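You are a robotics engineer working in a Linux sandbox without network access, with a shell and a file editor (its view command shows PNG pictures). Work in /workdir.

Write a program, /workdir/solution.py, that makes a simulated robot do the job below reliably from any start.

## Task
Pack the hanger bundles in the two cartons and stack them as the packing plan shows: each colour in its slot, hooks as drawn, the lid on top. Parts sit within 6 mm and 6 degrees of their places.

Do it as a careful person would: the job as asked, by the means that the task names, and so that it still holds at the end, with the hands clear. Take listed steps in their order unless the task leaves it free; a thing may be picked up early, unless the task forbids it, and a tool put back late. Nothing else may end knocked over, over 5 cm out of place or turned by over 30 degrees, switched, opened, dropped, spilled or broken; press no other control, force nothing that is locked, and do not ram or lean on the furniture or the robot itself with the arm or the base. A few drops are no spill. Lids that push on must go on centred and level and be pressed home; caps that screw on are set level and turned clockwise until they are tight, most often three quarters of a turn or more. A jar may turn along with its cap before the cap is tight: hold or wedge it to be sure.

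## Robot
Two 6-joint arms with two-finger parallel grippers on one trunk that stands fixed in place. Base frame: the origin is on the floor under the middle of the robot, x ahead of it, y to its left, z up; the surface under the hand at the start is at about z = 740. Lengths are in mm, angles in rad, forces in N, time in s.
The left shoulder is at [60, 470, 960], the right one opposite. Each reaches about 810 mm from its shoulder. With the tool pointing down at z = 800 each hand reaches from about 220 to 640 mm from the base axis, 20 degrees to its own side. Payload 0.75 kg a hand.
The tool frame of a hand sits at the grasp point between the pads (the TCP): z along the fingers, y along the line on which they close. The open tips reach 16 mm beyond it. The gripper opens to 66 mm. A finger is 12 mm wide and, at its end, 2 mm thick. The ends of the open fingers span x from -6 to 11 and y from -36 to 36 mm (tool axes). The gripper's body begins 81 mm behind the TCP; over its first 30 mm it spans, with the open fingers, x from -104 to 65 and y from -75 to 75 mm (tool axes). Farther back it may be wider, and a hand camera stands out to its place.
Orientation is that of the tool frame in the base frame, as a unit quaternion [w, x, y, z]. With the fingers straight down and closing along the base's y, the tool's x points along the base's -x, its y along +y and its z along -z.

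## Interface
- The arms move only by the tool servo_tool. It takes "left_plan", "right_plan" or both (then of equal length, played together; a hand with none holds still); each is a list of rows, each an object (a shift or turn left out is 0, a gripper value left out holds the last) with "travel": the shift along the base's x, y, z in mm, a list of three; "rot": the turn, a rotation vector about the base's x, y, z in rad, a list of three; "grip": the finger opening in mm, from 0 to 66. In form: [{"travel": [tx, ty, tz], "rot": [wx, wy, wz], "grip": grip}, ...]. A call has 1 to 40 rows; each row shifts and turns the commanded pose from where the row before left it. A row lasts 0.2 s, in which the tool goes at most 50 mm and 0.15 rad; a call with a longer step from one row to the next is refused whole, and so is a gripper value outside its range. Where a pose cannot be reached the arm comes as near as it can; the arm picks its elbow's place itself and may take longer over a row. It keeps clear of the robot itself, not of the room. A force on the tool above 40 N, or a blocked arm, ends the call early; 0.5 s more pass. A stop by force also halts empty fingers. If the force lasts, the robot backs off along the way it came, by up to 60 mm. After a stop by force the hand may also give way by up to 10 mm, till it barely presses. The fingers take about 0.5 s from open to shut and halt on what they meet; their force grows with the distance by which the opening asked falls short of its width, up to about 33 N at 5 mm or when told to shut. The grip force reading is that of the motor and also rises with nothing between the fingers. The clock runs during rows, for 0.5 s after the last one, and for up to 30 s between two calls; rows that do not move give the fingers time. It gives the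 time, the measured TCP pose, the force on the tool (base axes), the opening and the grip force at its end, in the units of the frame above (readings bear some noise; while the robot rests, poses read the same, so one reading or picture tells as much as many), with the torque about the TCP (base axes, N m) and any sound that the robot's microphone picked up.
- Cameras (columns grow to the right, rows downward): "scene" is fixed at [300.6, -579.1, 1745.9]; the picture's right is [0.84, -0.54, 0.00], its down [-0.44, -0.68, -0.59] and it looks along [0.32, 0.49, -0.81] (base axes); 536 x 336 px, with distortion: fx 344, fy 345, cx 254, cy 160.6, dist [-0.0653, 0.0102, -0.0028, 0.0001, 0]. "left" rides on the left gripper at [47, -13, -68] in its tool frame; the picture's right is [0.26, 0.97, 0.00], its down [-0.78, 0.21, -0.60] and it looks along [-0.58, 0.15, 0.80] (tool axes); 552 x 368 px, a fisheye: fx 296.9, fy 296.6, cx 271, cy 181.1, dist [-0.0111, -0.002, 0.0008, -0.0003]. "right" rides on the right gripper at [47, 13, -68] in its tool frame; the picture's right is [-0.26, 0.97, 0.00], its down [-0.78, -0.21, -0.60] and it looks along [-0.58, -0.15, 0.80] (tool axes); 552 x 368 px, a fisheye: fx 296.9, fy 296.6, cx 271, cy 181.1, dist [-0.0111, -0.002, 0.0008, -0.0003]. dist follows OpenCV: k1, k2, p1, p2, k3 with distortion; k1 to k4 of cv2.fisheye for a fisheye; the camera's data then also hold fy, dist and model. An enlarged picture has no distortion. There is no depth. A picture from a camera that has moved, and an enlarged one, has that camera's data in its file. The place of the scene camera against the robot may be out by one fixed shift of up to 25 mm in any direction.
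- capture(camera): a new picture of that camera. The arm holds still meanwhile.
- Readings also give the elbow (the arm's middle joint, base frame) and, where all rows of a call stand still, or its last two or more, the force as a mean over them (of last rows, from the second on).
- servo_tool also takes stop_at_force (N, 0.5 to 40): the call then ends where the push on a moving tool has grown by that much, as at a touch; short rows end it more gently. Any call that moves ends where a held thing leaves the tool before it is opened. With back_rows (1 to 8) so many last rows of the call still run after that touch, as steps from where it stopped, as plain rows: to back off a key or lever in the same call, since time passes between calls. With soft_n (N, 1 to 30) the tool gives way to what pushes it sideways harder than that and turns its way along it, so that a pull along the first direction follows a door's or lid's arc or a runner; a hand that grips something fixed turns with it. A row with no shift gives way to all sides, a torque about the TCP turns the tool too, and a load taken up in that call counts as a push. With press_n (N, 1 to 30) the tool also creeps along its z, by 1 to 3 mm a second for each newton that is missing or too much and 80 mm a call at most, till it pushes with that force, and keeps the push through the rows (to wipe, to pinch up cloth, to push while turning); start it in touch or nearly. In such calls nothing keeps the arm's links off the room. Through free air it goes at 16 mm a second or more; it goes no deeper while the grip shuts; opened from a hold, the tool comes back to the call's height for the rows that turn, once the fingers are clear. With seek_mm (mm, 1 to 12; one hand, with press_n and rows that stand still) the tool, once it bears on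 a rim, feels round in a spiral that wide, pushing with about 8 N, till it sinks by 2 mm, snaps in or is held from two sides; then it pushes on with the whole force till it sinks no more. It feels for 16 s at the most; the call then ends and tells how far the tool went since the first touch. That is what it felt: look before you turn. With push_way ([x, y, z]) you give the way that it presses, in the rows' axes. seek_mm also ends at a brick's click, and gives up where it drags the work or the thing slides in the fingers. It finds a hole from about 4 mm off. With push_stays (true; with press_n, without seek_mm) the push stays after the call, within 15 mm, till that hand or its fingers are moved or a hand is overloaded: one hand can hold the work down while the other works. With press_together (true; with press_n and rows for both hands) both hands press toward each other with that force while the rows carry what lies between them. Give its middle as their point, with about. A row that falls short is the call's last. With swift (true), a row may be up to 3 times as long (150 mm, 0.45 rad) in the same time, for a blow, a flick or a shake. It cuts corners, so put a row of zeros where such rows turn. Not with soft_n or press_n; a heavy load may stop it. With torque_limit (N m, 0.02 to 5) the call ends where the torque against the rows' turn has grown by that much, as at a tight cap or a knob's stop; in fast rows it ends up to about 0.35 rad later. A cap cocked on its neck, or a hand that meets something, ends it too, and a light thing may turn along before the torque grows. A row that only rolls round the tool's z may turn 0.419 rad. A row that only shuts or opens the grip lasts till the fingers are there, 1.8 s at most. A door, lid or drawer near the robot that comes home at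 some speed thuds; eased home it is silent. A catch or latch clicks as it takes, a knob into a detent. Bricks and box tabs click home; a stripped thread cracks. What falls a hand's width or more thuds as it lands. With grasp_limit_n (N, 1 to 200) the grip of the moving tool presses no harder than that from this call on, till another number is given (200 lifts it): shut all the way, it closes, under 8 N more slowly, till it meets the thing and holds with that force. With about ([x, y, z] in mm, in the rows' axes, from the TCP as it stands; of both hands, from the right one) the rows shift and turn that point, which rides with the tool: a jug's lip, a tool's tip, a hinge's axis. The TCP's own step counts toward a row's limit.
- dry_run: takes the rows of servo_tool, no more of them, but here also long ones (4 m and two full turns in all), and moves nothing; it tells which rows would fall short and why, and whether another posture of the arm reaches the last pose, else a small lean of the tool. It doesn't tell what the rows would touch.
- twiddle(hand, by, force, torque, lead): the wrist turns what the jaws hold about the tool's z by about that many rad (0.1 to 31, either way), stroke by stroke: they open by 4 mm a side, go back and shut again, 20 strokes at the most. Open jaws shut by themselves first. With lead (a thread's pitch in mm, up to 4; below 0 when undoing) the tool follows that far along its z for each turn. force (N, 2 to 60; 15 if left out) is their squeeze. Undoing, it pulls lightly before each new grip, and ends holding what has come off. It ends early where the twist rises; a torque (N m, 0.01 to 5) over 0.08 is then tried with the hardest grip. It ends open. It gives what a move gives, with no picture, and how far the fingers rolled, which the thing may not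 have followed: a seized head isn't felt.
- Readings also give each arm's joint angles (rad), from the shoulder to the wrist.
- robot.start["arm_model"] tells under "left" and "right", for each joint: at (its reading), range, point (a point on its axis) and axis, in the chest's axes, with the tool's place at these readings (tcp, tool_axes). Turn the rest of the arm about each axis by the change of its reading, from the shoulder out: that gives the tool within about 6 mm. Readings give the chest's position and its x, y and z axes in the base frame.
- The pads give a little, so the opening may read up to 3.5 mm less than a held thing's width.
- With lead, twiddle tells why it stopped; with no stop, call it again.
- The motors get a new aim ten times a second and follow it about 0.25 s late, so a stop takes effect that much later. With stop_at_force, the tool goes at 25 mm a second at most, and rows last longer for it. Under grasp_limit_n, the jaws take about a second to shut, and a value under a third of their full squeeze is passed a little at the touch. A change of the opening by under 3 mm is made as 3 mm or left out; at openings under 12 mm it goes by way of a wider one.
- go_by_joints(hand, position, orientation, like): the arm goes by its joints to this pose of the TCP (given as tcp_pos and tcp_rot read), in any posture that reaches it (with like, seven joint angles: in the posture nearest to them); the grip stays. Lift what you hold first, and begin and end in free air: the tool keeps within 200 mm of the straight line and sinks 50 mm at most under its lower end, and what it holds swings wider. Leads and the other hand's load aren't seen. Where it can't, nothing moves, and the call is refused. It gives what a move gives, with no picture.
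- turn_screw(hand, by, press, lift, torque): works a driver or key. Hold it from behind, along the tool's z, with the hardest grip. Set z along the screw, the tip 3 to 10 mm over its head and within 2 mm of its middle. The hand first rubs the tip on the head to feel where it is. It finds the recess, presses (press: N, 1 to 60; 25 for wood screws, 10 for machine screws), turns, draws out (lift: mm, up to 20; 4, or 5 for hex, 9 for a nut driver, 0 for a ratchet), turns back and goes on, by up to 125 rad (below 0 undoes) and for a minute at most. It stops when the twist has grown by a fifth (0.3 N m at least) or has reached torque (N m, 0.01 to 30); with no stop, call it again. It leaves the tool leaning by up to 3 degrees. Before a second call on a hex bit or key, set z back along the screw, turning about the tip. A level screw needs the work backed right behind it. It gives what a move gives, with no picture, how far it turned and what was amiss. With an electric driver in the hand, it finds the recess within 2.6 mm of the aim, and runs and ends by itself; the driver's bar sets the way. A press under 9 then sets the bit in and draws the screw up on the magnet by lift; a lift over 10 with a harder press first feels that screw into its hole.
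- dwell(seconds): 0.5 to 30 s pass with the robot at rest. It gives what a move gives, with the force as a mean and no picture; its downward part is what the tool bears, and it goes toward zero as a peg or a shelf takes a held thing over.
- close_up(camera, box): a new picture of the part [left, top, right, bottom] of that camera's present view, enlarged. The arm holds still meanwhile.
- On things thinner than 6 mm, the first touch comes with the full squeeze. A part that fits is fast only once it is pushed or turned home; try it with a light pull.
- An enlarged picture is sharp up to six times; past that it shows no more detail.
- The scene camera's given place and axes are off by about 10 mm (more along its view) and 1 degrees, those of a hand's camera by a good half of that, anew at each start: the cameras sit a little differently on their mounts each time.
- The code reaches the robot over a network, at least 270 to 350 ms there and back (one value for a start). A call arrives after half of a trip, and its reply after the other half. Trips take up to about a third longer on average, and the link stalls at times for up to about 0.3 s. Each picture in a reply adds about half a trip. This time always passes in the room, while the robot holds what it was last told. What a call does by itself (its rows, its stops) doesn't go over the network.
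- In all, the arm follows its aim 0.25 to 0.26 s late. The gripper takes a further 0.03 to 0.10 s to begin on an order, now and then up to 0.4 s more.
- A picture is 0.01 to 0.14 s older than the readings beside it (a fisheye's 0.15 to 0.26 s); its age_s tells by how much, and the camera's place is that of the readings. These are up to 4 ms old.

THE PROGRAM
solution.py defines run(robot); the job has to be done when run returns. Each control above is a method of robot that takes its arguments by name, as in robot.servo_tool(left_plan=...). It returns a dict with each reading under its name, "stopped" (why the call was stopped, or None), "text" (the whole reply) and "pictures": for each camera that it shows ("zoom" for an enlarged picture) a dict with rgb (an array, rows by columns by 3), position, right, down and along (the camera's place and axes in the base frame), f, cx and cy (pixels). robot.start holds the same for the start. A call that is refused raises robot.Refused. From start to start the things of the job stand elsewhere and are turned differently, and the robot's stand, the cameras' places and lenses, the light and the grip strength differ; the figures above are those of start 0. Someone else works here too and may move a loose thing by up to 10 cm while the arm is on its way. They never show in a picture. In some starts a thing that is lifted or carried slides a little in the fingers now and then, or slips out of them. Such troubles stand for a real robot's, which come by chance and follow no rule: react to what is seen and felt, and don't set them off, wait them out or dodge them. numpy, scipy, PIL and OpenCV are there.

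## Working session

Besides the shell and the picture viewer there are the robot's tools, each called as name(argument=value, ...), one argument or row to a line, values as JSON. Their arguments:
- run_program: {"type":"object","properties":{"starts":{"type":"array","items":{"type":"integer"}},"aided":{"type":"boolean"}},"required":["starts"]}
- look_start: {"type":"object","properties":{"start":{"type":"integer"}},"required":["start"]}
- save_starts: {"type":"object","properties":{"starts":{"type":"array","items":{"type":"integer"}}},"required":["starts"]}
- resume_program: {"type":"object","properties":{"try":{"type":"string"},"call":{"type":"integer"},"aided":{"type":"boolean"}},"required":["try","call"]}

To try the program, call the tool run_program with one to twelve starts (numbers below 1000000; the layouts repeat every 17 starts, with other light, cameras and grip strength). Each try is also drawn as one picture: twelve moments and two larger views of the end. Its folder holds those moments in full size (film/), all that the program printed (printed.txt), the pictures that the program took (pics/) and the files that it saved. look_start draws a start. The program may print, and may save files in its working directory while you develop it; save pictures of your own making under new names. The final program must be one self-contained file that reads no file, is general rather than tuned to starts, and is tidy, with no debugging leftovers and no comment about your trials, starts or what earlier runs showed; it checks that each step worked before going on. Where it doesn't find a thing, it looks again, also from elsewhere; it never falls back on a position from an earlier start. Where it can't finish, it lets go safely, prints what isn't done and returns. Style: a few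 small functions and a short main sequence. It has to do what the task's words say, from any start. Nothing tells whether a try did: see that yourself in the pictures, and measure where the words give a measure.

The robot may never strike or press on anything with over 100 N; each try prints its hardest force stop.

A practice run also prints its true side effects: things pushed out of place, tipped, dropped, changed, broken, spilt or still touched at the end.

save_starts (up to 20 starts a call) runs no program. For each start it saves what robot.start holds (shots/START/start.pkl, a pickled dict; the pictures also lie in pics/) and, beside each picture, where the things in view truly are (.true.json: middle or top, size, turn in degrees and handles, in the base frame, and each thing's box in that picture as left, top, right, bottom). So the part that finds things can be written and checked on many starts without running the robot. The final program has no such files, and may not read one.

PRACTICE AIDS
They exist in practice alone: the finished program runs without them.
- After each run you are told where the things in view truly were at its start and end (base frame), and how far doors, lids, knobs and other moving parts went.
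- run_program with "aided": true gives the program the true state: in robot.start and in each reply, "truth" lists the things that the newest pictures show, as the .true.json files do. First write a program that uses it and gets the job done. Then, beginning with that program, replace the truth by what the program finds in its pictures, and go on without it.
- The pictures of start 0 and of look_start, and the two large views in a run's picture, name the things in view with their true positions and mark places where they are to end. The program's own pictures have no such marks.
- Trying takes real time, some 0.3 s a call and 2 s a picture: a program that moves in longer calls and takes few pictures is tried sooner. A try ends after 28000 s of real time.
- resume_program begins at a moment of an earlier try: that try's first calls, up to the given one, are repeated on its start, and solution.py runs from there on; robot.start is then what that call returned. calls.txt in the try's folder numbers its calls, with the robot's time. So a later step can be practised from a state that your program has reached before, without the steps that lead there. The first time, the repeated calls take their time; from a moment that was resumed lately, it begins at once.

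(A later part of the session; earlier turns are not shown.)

View /workdir/v/a.png

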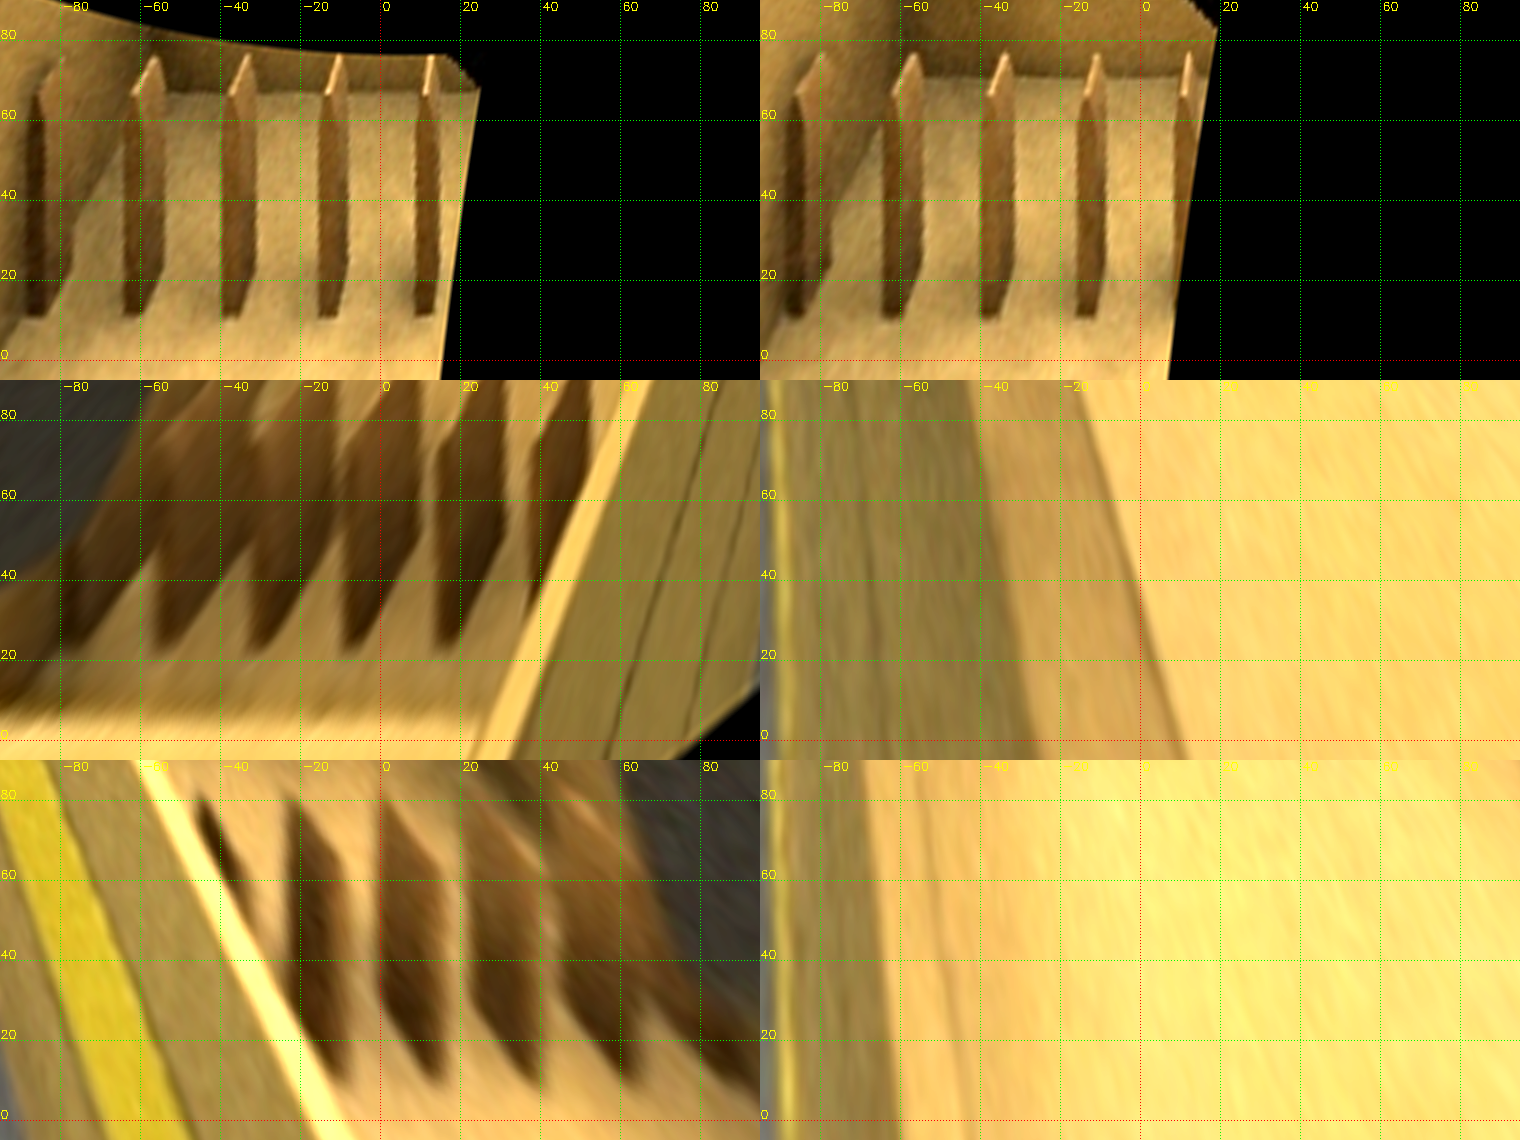

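View /workdir/v/b.png

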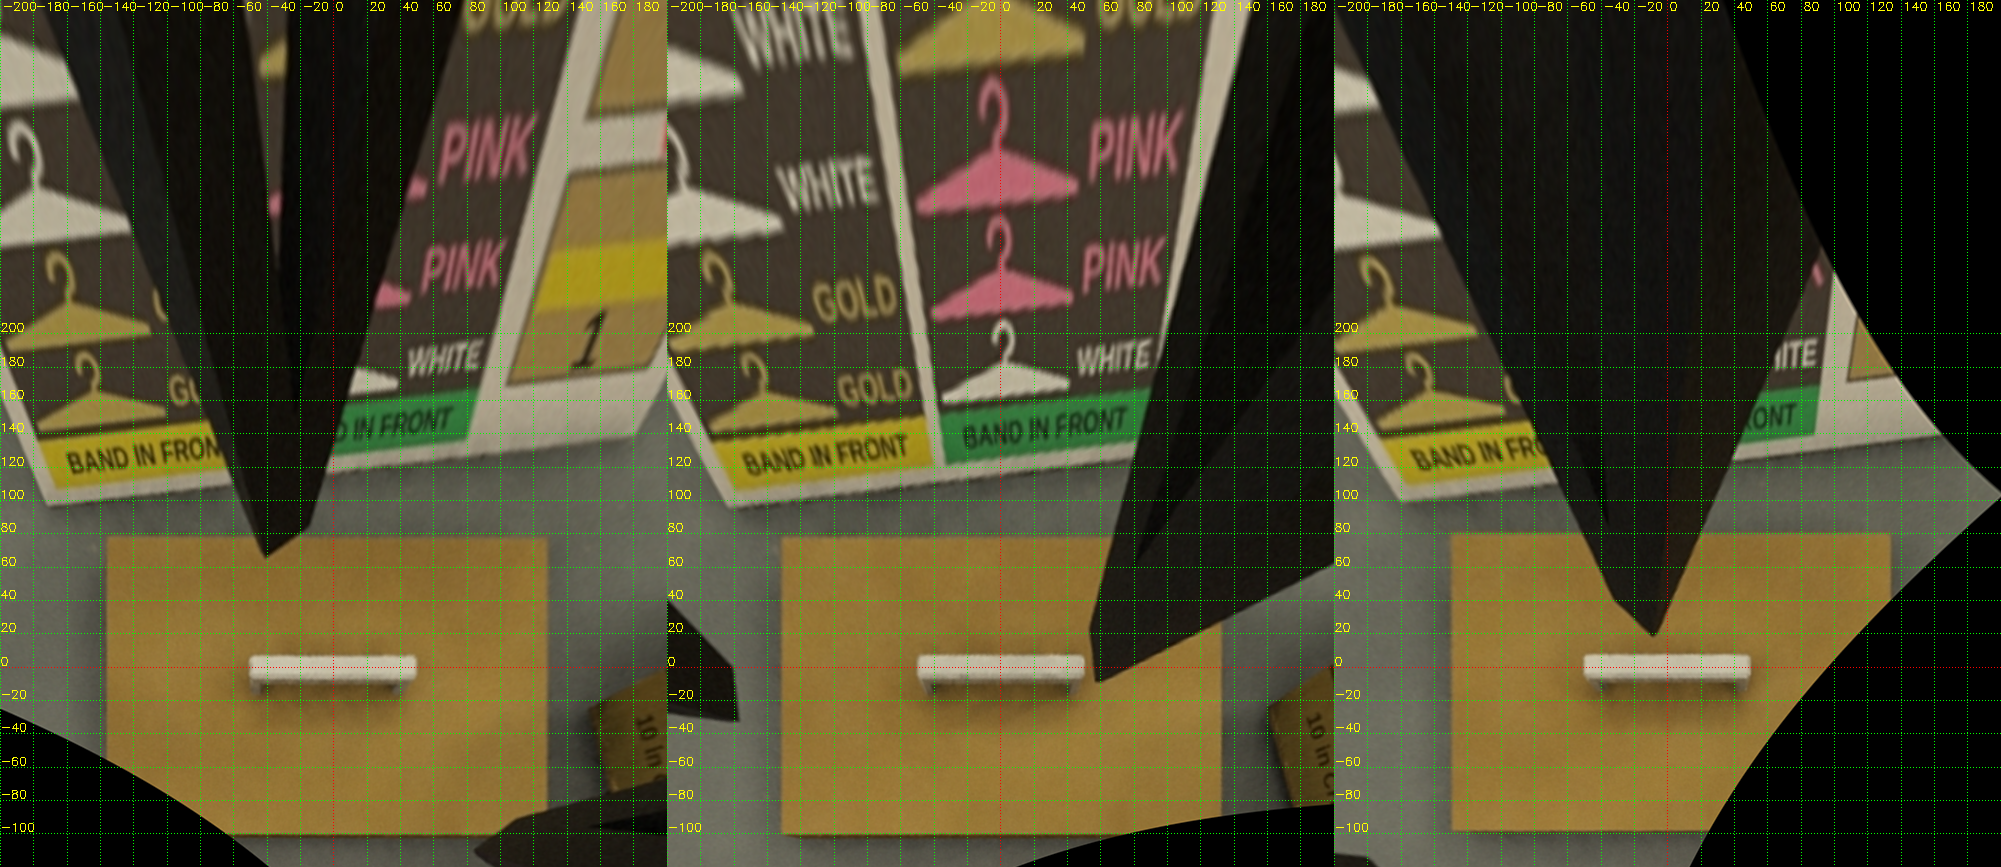

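View /workdir/v/c.png

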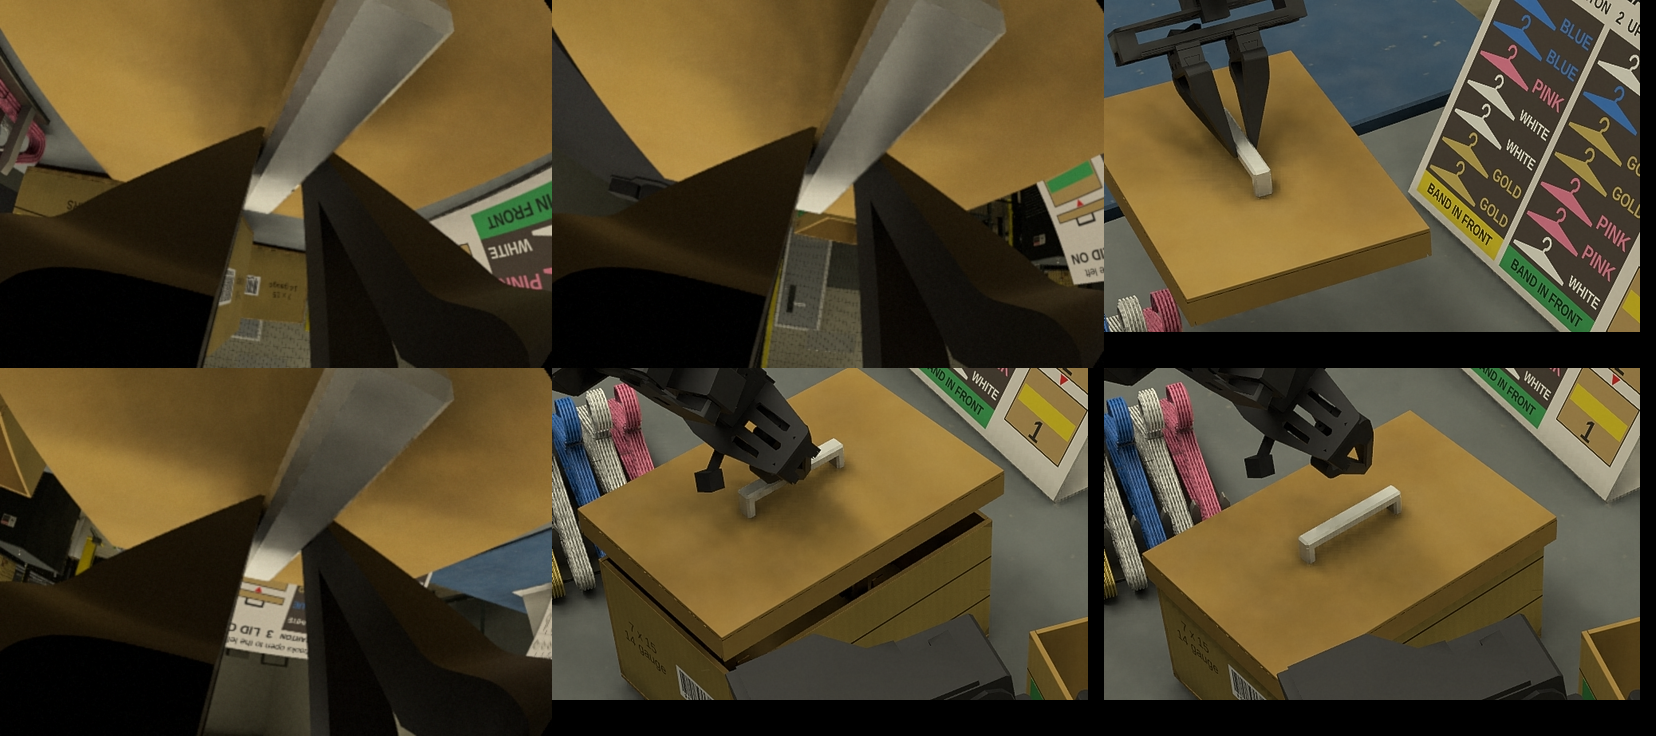

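```bash
cd /workdir && ls && wc -l src/* && cat src/10_geometry.py src/20_arm.py
```

```text
__pycache__
build.py
core.py
dbg.py
dev.py
e1.py
finger.pkl
fit0.py
lay.py
montage.py
ov.py
pics
rec.py
runs
shots
solution.py
src
start0
t1.py
t10.py
t2.py
t3.py
t4.py
t5.py
t6.py
t7.py
t8.py
t9.py
v
   92 src/10_geometry.py
  147 src/20_arm.py
   73 src/30_shapes.py
  149 src/40_vision.py
  102 src/50_survey.py
  563 total
"""Pack the hanger bundles into two cartons, stack the cartons and put the lid on."""
import cv2
import numpy as np
from scipy.spatial.transform import Rotation

# ------------------------------------------------------------------ geometry

X, Y, Z, RX, RY, RZ = range(6)
DEG = np.pi / 180
RANDOM = np.random.default_rng(0)


class Trouble(Exception):
    """A step that could not be done."""


def move(axis, value):
    """Shift along or turn about one axis, as 4x4 matrices."""
    value = np.asarray(value, float)
    T = np.zeros(value.shape + (4, 4)) + np.eye(4)
    if axis < RX:
        T[..., axis, 3] = value
    else:
        i, j = (axis + 1) % 3, (axis + 2) % 3
        T[..., i, i] = T[..., j, j] = np.cos(value)
        T[..., j, i], T[..., i, j] = np.sin(value), -np.sin(value)
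    return T


def pose(x=0, y=0, z=0, yaw=0):
    return move(X, x) @ move(Y, y) @ move(Z, z) @ move(RZ, yaw)


def frame(position, axes):
    T = np.eye(4)
    T[:3, :3], T[:3, 3] = Rotation.from_matrix(axes).as_matrix(), position
    return T


def inv(T):
    return np.linalg.inv(T)


def exp(twist):
    """Pose of a shift and a rotation vector."""
    twist = np.asarray(twist, float)
    T = np.zeros(twist.shape[:-1] + (4, 4)) + np.eye(4)
    T[..., :3, :3] = Rotation.from_rotvec(twist[..., 3:]).as_matrix()
    T[..., :3, 3] = twist[..., :3]
    return T


def log(T):
    return np.concatenate([T[..., :3, 3], Rotation.from_matrix(T[..., :3, :3]).as_rotvec()], -1)


def adjoint(T):
    """Carries twists from a frame into its parent."""
    A = np.zeros(T.shape[:-2] + (6, 6))
    A[..., :3, :3] = A[..., 3:, 3:] = T[..., :3, :3]
    A[..., :3, 3:] = np.cross(T[..., :3, 3:], T[..., :3, :3], axis=-2)
    return A


def apply(T, points):
    return np.asarray(points) @ np.swapaxes(T[..., :3, :3], -1, -2) + T[..., None, :3, 3]


def norm(v):
    return np.linalg.norm(v, axis=-1)


def wrap(angle):
    return (angle + np.pi) % (2 * np.pi) - np.pi


def yaw_of(T):
    return np.arctan2(T[..., 1, 0], T[..., 0, 0])


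def spread(x, y, z, rx, ry, rz):
    """Covariance of a twist from standard deviations in mm and degrees."""
    return np.diag(np.array([x, y, z, rx * DEG, ry * DEG, rz * DEG]) ** 2)


def between(A, B, step=12):
    """Poses on the straight way from A to B."""
    shift, turn = B[:3, 3] - A[:3, 3], log(inv(A) @ B)[3:]
    share = np.linspace(0, 1, 2 + int(max(norm(shift), 250 * norm(turn)) / step))[:, None]
    T = A @ exp(np.c_[0 * share * shift, share * turn])
    T[:, :3, 3] += share * shift
    return T


# ---------------------------------------------------------------------- arms

LINK_AXES = (X, Y, Z, RX, RY, RZ, RY, X, Z, RY, Z, RZ, RY, RZ, Z)
LINK_DOUBT = np.array([6, 6, 6, *np.full(2, .4 * DEG), *np.full(2, .6 * DEG), .5, .7, .6 * DEG, .7,
                       *np.full(3, 2.5 * DEG), .3])
JOINTS = [5, 6, 9, 11, 12, 13]
LOWEST = np.array([-170, -95, 32, -170, 17, -170]) * DEG
HIGHEST = np.array([170, 66, 160, 170, 120, 170]) * DEG
MASSES = ((1, 6, (40, 0, 204), .79), (2, 9, (0, 0, 105), .32), (3, 9, (0, 0, 252), .41),
          (4, 12, (0, 0, 47), .115), (5, 14, (-12, 0, -107), .85))  # joint, link, place, kg
SOFTNESS = np.array([0, .2, .09, .5, .4, .5]) * DEG / 1000  # rad per N mm


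class Arm:
    """One arm: its calibrated kinematics and moves that make up for sag and friction."""

    def __init__(self, robot, name):
        self.robot, self.name = robot, name
        self.side = 1 if name == 'left' else -1
        self.links = np.array([60, 470 * self.side, 960, 0, 0, 0, 0, 59.55, 300, 0, 300, 0, 0, 0, 199.75])
        self.error = np.zeros(21)  # of the 15 links and of the camera's mount
        self.doubt = np.diag(np.r_[LINK_DOUBT, 6, 5, 6, np.full(3, .4 * DEG)] ** -2.)
        self.read(robot.start)
        self.aim = self.q - self.sag(self.q)
        self.stated_mount = inv(self.tool()) @ stated_pose(robot.start['pictures'][name])

    def frames(self, q, true=True):
        values = np.zeros(np.shape(q)[:-1] + (15,)) + self.links + self.error[:15] * true
        values[..., JOINTS] += q
        frames = [np.eye(4)]
        for k, axis in enumerate(LINK_AXES):
            frames.append(frames[-1] @ move(axis, values[..., k]))
        return np.stack(frames[1:], -3)

    def tool(self, q=None, true=True):
        return self.frames(self.q if q is None else q, true)[..., -1, :, :]

    def mount(self):
        return self.stated_mount @ exp(self.error[15:])

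    def camera(self, q):
        """The camera's pose, and the twists by which each error moves it."""
        frames = self.frames(q)
        camera = frames[..., -1, :, :] @ self.mount()
        twists = np.swapaxes(adjoint(frames), -1, -2)[..., range(15), LINK_AXES, :]
        return camera, np.concatenate([np.swapaxes(twists, -1, -2), adjoint(camera)], -1)

    def solve(self, T, true=True):
        """Joint angles for tool poses."""
        v = self.links + self.error[:15] * true
        T = inv(pose(*v[:3]) @ move(RX, v[3]) @ move(RY, v[4])) @ T
        wrist = T[..., :3, 3] - v[14] * T[..., :3, 2]
        upper, crank, fore = np.hypot(v[7], v[8]), np.arctan2(v[7], v[8]), v[10]
        bend = np.arccos(np.clip((norm(wrist) ** 2 - upper ** 2 - fore ** 2) / (2 * upper * fore), -1, 1))
        waist = np.arctan2(wrist[..., 1], wrist[..., 0])
        shoulder = (np.arctan2(norm(wrist[..., :2]), wrist[..., 2]) - crank
                    - np.arctan2(fore * np.sin(bend), upper + fore * np.cos(bend)))
        M = move(RY, -shoulder - bend - crank) @ move(RZ, -waist) @ T
        q = np.stack([waist, shoulder, bend + crank, np.arctan2(M[..., 1, 2], M[..., 0, 2]),
                      np.arccos(np.clip(M[..., 2, 2], -1, 1)), np.arctan2(M[..., 2, 1], -M[..., 2, 0])], -1)
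        return wrap(q - v[JOINTS])

    def sag(self, q):
        """How far the arm's weight turns each joint."""
        frames, torque = self.frames(q, False), np.zeros(np.shape(q))
        for last, link, place, mass in MASSES:
            centre = apply(frames[..., link, :, :], [place])[..., 0, :]
            for j, k in enumerate(JOINTS[:last + 1]):
                moment = np.cross(centre - frames[..., k, :3, 3], [0, 0, -9.81 * mass])
                torque[..., j] += (moment * frames[..., k, :3, LINK_AXES[k] - RX]).sum(-1)
        return torque * SOFTNESS

    def read(self, reply):
        turn = Rotation.from_quat(np.roll(reply[self.name + '_tcp_rot'], -1)).as_matrix()
        self.q = self.solve(frame(reply[self.name + '_tcp_pos'], turn), False)
        self.width = reply[self.name + '_width']

    def play(self, rows, **options):
        for i in range(0, len(rows), 40):
            reply = self.robot.servo_tool(**{self.name + '_plan': rows[i:i + 40]}, **options)
            self.read(reply)
            if reply['stopped']:
                self.aim = self.q - self.sag(self.q)
                return reply['stopped']

    def follow(self, path, speed=42, grip=None, rest=0):
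        """Go through joint waypoints at about that many mm a row."""
        path = self.paced(np.vstack([self.q, path]), speed)
        sag = self.sag(path)
        friction = np.array([.14, .3, .42, .12, .21, .18]) * DEG + np.outer(.58 * abs(sag[:, 1]), np.eye(6)[1])
        lead, aims = self.aim - path[0] + sag[0], [self.aim]
        for i in range(1, len(path)):
            lead = np.clip(lead + 6 * (path[i] - path[i - 1]), -friction[i], friction[i])
            aims.append(path[i] - sag[i] + lead)
        tools = self.tool(np.array(aims), False)
        rows = []
        for A, B in zip(tools, tools[1:]):
            travel, turn = B[:3, 3] - A[:3, 3], log(B @ inv(A))[3:]
            parts = int(max(norm(travel) / 49.5, norm(turn) / .148)) + 1
            rows += [{'travel': (travel / parts).tolist(), 'rot': (turn / parts).tolist()}] * parts
        if grip is not None:
            rows[0] = dict(rows[0], grip=float(grip))
        stopped = self.play(rows + [{}] * rest)
        if stopped:
            raise Trouble(f'the {self.name} arm was stopped: {stopped}')
        self.aim = aims[-1] + .7 * (self.q - path[-1])

    def paced(self, path, speed):
        """One waypoint a row, with a soft start and stop."""
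        parts = 2 + int(abs(np.diff(path, axis=0)).max() / .03)
        fine = np.vstack([np.linspace(a, b, parts) for a, b in zip(path, path[1:])])
        tools = self.tool(fine)
        steps = log(inv(tools[:-1]) @ tools[1:])
        cost = np.maximum(np.maximum(norm(steps[:, :3]), 310 * norm(steps[:, 3:])),
                          220 * abs(np.diff(fine, axis=0)).max(1))
        way = np.r_[0, np.cumsum(cost + 1e-9)]
        count = int(way[-1] / speed + 1.8) + (way[-1] > 2 * speed)
        pace = np.minimum(np.minimum(np.arange(count), np.arange(count)[::-1]) + .7, 2)
        marks = np.r_[0, np.cumsum(pace)] * way[-1] / pace.sum()
        return np.array([np.interp(marks, way, joint) for joint in fine.T]).T

    def go(self, T, speed=25, **options):
        """Go straight to a tool pose."""
        path = self.solve(between(self.tool(), T)[1:])
        if not within_reach(path, 6 * DEG).all():
            raise Trouble(f'the {self.name} arm cannot reach')
        self.follow(path, speed, **options)

    def settle(self, T, slack=(1, 1, 1.5), point=np.eye(4)):
        """Correct until a frame on the tool is within that many mm, along its axes, of its place."""
        for _ in range(5):
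            if (abs(log(inv(T @ point) @ self.tool() @ point)[:3]) < slack).all():
                return
            self.go(T)

    def grip(self, width, **options):
        self.play([{'grip': float(width)}], **options)


def within_reach(q, spare=0):
    return ((q > LOWEST - spare) & (q < HIGHEST + spare / 2)).all(-1)


def stated_pose(picture):
    return frame(picture['position'], np.array([picture['right'], picture['down'], picture['along']]).T)
```

```bash
cd /workdir && cat src/30_shapes.py src/40_vision.py src/50_survey.py
```

```text
# -------------------------------------------------------------------- shapes

TABLE = 740
ORANGE, WARM, LIGHT = range(3)  # picture channels
CARTON_HALF, CARTON_WIDE, CARTON_HIGH, WALL = 137.5, 90.65, 152, 2.8
LID_HALF, LID_WIDE, LID_TOP = 145, 98, 25.3
FINGER = np.array([  # z, least x, most x, inner y, outer y of a shut finger
    (16, -1.5, 8.35, 0, 2), (-20, -14.4, 15.7, 3.6, 17.6), (-34, -21, 23, 3.6, 24),
    (-50, -23, 25, 3.6, 29), (-81, -22, 22, 3.6, 29)])


def edge(a, b, inward, channel, bloom=.35, step=6, trim=3):
    """Points on a straight edge: place, direction, the side that is higher in a channel, bloom in px."""
    a, b = np.array(a, float), np.array(b, float)
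    along = (b - a) / norm(b - a)
    points = np.linspace(a + trim * along, b - trim * along, max(2, int(norm(b - a) / step)))
    return np.c_[points, np.tile([*along, *inward, channel, bloom], (len(points), 1))]


def outline(half, wide, z, inward, channel, bloom=.35):
    """The four edges of a level rectangle; inward gives (towards the middle, up)."""
    edges = []
    for s in (-1, 1):
        edges.append(edge((-half, s * wide, z), (half, s * wide, z), (0, -s * inward[0], inward[1]), channel, bloom))
        edges.append(edge((s * half, -wide, z), (s * half, wide, z), (-s * inward[0], 0, inward[1]), channel, bloom))
    return edges


def box(x, y, z):
    """Middle and half size of a box that spans these ranges."""
    return np.array([np.mean([x, y, z], 1), abs(np.diff([x, y, z])[:, 0]) / 2])


class Shape:
    """Edges to look for in pictures and boxes that hide them."""

    def __init__(self, edges, boxes=()):
        self.edges, self.boxes = np.vstack(edges), np.reshape(boxes, (-1, 2, 3))


def carton_shape():
    a, b, h = CARTON_HALF, CARTON_WIDE, CARTON_HIGH
    edges = outline(a, b, h, (1, 0), ORANGE, .9) + outline(a - WALL, b - WALL, h, (-1, 0), ORANGE, .8)
    edges += outline(a, b, 7.5, (0, 1), WARM)
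    edges += [edge((s * a, t * b, 7.5), (s * a, t * b, h), (-s, -t, 0), WARM, step=10) for s in (-1, 1) for t in (-1, 1)]
    walls = [box((-a, a), (s * b, s * (b - WALL)), (7.5, h)) for s in (-1, 1)]
    walls += [box((s * a, s * (a - WALL)), (-b, b), (7.5, h)) for s in (-1, 1)]
    return Shape(edges, walls + [box((-a, a), (-b, b), (7.5, 10))])


def lid_shape():
    a, b = LID_HALF, LID_WIDE
    return Shape(outline(a, b, LID_TOP, (1, 0), ORANGE, .1), [box((-a, a), (-b, b), (0, LID_TOP))])


def fingers_shape(width):
    edges = []
    for s in (-1, 1):
        (z0, lo0, hi0, in0, out0), (z1, lo1, hi1, in1, out1) = FINGER[:2] + np.array([0, 0, 0, 1, 1]) * width / 2
        edges.append(edge((hi0, s * out0, z0), (hi1, s * out1, z1), (1, s, 0), LIGHT, 0, 2))
        edges.append(edge((lo0, s * in0, z0), (lo1, s * in1, z1), (-1, -s, 0), LIGHT, 0, 2))
        edges.append(edge((lo0, s * in0, z0), (hi0, s * in0, z0), (0, -s, 1), LIGHT, 0, 1, 1.5))
    return Shape(edges)


def finger_corners(width, s):
    return np.array([[(x, s * (y + width / 2), z) for x in (lo, hi) for y in (inner, outer)]
                     for z, lo, hi, inner, outer in FINGER])


CARTON, LID = carton_shape(), lid_shape()


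# -------------------------------------------------------------------- vision

class View:
    """One picture, with the eye that took it."""

    def __init__(self, picture, eye):
        self.picture, self.eye, self.q = picture, eye, eye.q
        self.rgb = cv2.GaussianBlur(picture['rgb'].astype(np.float32), (0, 0), .7)
        self.rgb /= np.percentile(self.rgb[..., 0], 90)
        r, g, b = np.moveaxis(self.rgb, 2, 0)
        self.channels = np.dstack([r - .6 * b, (r - b) / (r + b + .1), self.rgb.max(2)])
        self.covered = np.zeros(r.shape, np.uint8)
        self.covered[:3] = self.covered[-3:] = self.covered[:, :3] = self.covered[:, -3:] = 1

    def cover_fingers(self):
        for s in (-1, 1):
            corners = apply(inv(self.eye.mount()), finger_corners(self.eye.width, s))
            for a, b in zip(corners, corners[1:]):
                pixels = self.project(np.linspace(a, b, 4).reshape(-1, 3))
                cv2.fillConvexPoly(self.covered, cv2.convexHull(pixels.round().astype(np.int32)), 1)
        self.covered = cv2.dilate(self.covered, np.ones((5, 5)))

    def pose(self):
        return self.eye.camera(self.q)[0]

    def project(self, points):
        """Pixels of points in the camera's frame."""
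        c, k = self.picture, self.picture.get('dist')
        x, y, z = np.moveaxis(points, -1, 0)
        if c.get('model') == 'fisheye':
            r = np.hypot(x, y) + 1e-9
            t = np.arctan2(r, z)
            scale = t * np.polyval([*k[::-1], 1], np.minimum(t * t, 3)) / r
            x, y = x * scale, y * scale
        else:
            x, y = np.clip([x, y] / np.maximum(z, 1), -1.5, 1.5)
            if k is not None:
                rr = x * x + y * y
                scale = 1 + rr * (k[0] + rr * (k[1] + rr * k[4]))
                x, y = (x * scale + 2 * k[2] * x * y + k[3] * (rr + 2 * x * x),
                        y * scale + 2 * k[3] * x * y + k[2] * (rr + 2 * y * y))
        return np.stack([c['f'] * x + c['cx'], c.get('fy', c['f']) * y + c['cy']], -1)

    def at(self, image, pixels):
        """Nearest values of an image."""
        u = np.clip(pixels + .5, 0, np.array(self.covered.shape[::-1]) - 1).astype(int)
        return image[u[..., 1], u[..., 0]]


def blocked(points, eye, boxes):
    """Which points have one of the boxes between them and the eye."""
    rays = (points - eye)[:, None] + 1e-9
    near, far = ((boxes[:, 0] + s * (boxes[:, 1] - .3) - eye) / rays for s in (-1, 1))
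    enter, leave = np.minimum(near, far).max(2), np.maximum(near, far).min(2)
    return ((enter < leave) & (enter < .999) & (leave > 0)).any(1)


def unhidden(points, screens):
    """Which points of the camera's frame are clear of all (pose, boxes)."""
    clear = points[:, 2] > 10
    for T, boxes in screens:
        back = inv(T)
        clear[clear] = ~blocked(apply(back, points[clear]), back[:3, 3], boxes)
    return clear


def trace(view, edges, T):
    """Pixels of edge points, their normals, and how far a twist of T moves them along these."""
    points = apply(T, edges[:, :3])
    pixels = view.project(points)
    slope = (view.project(points[:, None] + .01 * T[:3, :3].T) - pixels[:, None]) / .01
    normals = np.einsum('ni,nij->nj', edges[:, 3:6], slope) @ [[0, 1], [-1, 0]]
    normals /= norm(normals)[:, None] + 1e-9
    push = np.einsum('nij,nj->ni', slope, normals)
    side = np.where((push * edges[:, 6:9]).sum(1) < 0, -1, 1)[:, None]
    normals, push = normals * side, push * side
    return pixels - normals * edges[:, 10:], normals, np.c_[push, np.cross(edges[:, :3], push)]


def nearest_steps(view, edges, pixels, normals, reach):
    """How far along each normal the picture steps up; nan where it doesn't."""
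    s = np.arange(-reach - 1, reach + 1.1, .5)
    line = (pixels[:, None] + s[:, None] * normals[:, None]).astype(np.float32)
    each = np.arange(len(edges))
    values = cv2.remap(view.channels, line, None, cv2.INTER_LINEAR)[each, :, edges[:, 9].astype(int)]
    rise = values[:, 2:] - values[:, :-2]
    a, b, c = rise[:, :-2], rise[:, 1:-1], rise[:, 2:]
    worth = ((b >= a) & (b > c) & (b > .02)) * np.minimum(b, .12) * np.exp(-(s[2:-2] / reach) ** 2)
    best = each, worth.argmax(1)
    found = s[2:-2][best[1]] + .25 * (a - c)[best] / ((a - 2 * b + c)[best] - 1e-9)
    return np.where(worth[best] > 0, found, np.nan)


class Fit:
    """A shape laid on the edges of a view: its pose in the camera's frame and how well it is known."""

    def __init__(self, view, shape, guess, cov, screens=()):
        self.view, self.shape, self.guess, self.screens = view, shape, guess, list(screens)
        self.pose, self.prior, self.count, self.share = guess, np.linalg.inv(cov), 0, 0
        self.look()
        if len(self.edges) < 16:
            return
        moves = trace(view, self.edges, guess)[2]
        doubt = np.sqrt(np.percentile(np.einsum('ni,ij,nj->n', moves, cov, moves), 75))
        starts = self.likely_twists(cov, doubt) if doubt > 2.5 else [np.zeros(6)]
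        tries = [self.refine(twist, (7, 5, 3)) for twist in starts]
        twist = max(tries, key=lambda t: t[1] - t[0] @ self.prior @ t[0] / 2)[0]
        self.pose = guess @ exp(twist)
        self.look()
        if len(self.edges) >= 16:
            twist, self.count, self.weight, self.pull = self.refine(twist, (3, 2, 2))
            self.pose, self.share = guess @ exp(twist), self.count / len(self.edges)
            self.surprise = twist @ self.prior @ twist

    def look(self):
        """Keep the edge points that can be seen."""
        points = apply(self.pose, self.shape.edges[:, :3])
        seen = unhidden(points, self.screens + [(self.pose, self.shape.boxes)])
        self.edges = self.shape.edges[seen & (self.view.at(self.view.covered, self.view.project(points)) == 0)]

    def likely_twists(self, cov, doubt):
        view, edges = self.view, self.edges[::1 + len(self.edges) // 90]
        normals, each = trace(view, edges, self.guess)[1], np.arange(len(edges))
        soft = cv2.GaussianBlur(view.channels, (0, 0), np.clip(doubt / 8, 1, 2.5))
        rises = np.stack([cv2.Sobel(soft, -1, 1, 0), cv2.Sobel(soft, -1, 0, 1)], -1) / 8
        twists, kept = np.zeros((1, 6)), []
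        for scale, count in ((1.3, 1500), (.3, 800), (.12, 500)):
            twists = twists[np.arange(count) % len(twists)] + RANDOM.multivariate_normal(np.zeros(6), cov * scale ** 2, count)
            pixels = view.project(apply(self.guess @ exp(twists), edges[:, :3]))
            rise = (view.at(rises, pixels)[:, each, edges[:, 9].astype(int)] * normals).sum(-1)
            order = np.argsort(-np.clip(rise, -.01, .025).sum(1))[:40]
            twists, pixels = twists[order], pixels[order]
        for i in range(len(twists)):
            if all(abs(((pixels[i] - pixels[j]) * normals).sum(1)).mean() > 2.5 for j in kept):
                kept.append(i)
        return twists[kept[:4]]

    def refine(self, twist, reaches):
        for reach in reaches:
            pixels, normals, moves = trace(self.view, self.edges, self.guess @ exp(twist))
            gaps = np.nan_to_num(nearest_steps(self.view, self.edges, pixels, normals, reach), nan=99)
            for _ in range(3):
                weights = (1 + (gaps / (.35 * reach)) ** 2) ** -2 / (.6 * reach) ** 2
                weight = moves.T @ (moves * weights[:, None])
                change = np.linalg.solve(weight + self.prior, moves.T @ (weights * gaps) - self.prior @ twist)
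                twist, gaps = twist + change, gaps - moves @ change
        return twist, (abs(gaps) < .9).sum(), weight, self.prior @ twist


# ------------------------------------------------- calibration and placement

class SceneCamera:
    name, q = 'scene', np.zeros(6)

    def __init__(self, picture):
        self.stated, self.error = stated_pose(picture), np.zeros(6)
        self.doubt = np.linalg.inv(spread(18, 18, 22, 1.2, 1.2, 1.2))

    def camera(self, q):
        T = np.broadcast_to(self.stated @ exp(self.error), np.shape(q)[:-1] + (4, 4))
        return T, adjoint(T)


class Place:
    """Where a thing stands between two disturbances."""

    def __init__(self, T, cov):
        self.first, self.doubt, self.error = T, np.linalg.inv(cov), np.zeros(6)

    def pose(self):
        return self.first @ exp(self.error)


class Survey:
    """Finds the errors of arms and cameras and the places of things from all sightings together."""
    JITTER = spread(.4, .4, .4, .07, .07, .07)

    def __init__(self, eyes):
        self.eyes, self.spans, self.size = eyes, {}, 0
        self.cov, self.sightings = np.zeros((0, 0)), {eye: [] for eye in eyes}
        for eye in eyes:
            self.enter(eye)

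    def enter(self, unknown):
        count = len(unknown.error)
        self.spans[unknown] = np.arange(self.size, self.size + count)
        self.size += count
        self.cov = np.pad(self.cov, (0, count))
        self.cov[-count:, -count:] = np.linalg.inv(unknown.doubt)

    def expect(self, view, place):
        """Pose of a place in a view's frame, and its covariance."""
        camera, twists = view.eye.camera(view.q)
        T = place.pose()
        moves, span = -adjoint(inv(T)) @ twists, self.spans[view.eye]
        if place in self.spans:
            moves, span = np.c_[moves, np.eye(6)], np.r_[span, self.spans[place]]
        cov = moves @ self.cov[np.ix_(span, span)] @ moves.T
        cov += self.jitter(inv(camera) @ T) + (0 if place in self.spans else np.linalg.inv(place.doubt))
        return inv(camera) @ T, cov

    def jitter(self, seen):
        carry = adjoint(inv(seen))
        return carry @ self.JITTER @ carry.T

    def add(self, fit, place):
        """Note a sighting of a place, or (with None) of the eye's own fingers."""
        if place is not None and place not in self.spans:
            self.enter(place)
        blur = np.linalg.inv(np.eye(6) + fit.weight @ self.jitter(fit.pose) * (.2 if place is None else 1))
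        self.sightings[fit.view.eye].append((fit.view.q, place, inv(fit.pose), blur @ fit.weight, blur @ fit.pull))

    def solve(self, rounds=2):
        for _ in range(rounds):
            H, g = np.zeros((self.size, self.size)), np.zeros(self.size)
            for unknown, span in self.spans.items():
                H[np.ix_(span, span)], g[span] = unknown.doubt, unknown.doubt @ unknown.error
            for eye in self.eyes:
                if self.sightings[eye]:
                    self.gather(eye, H, g)
            self.cov = np.linalg.inv(H)
            change = self.cov @ g
            for unknown, span in self.spans.items():
                unknown.error = unknown.error - change[span]

    def gather(self, eye, H, g):
        q, places, back, weights, pulls = zip(*self.sightings[eye])
        cameras, twists = eye.camera(np.array(q))
        T = np.array([place.pose() if place else camera @ inv(eye.mount()) for place, camera in zip(places, cameras)])
        misses, carried = log(np.array(back) @ inv(cameras) @ T), -adjoint(inv(T)) @ twists
        for place, miss, moves, weight, pull in zip(places, misses, carried, weights, pulls):
            if place:
                moves, span = np.c_[moves, np.eye(6)], np.r_[self.spans[eye], self.spans[place]]
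            else:
                moves, span = moves[:, 15:], self.spans[eye][15:]
            trust = 1 / (1 + miss @ weight @ miss / 30)
            H[np.ix_(span, span)] += trust * moves.T @ weight @ moves
            g[span] += trust * moves.T @ (weight @ miss - pull)


def sight_fingers(survey, view):
    """Find where the camera sits on its hand."""
    arm, span = view.eye, survey.spans[view.eye][15:]
    carry = adjoint(arm.mount())
    cov = carry @ (survey.cov[np.ix_(span, span)] + .2 * survey.JITTER) @ carry.T
    fit = Fit(view, fingers_shape(arm.width), inv(arm.mount()), cov)
    if fit.share > .6:
        survey.add(fit, None)
    return fit
```

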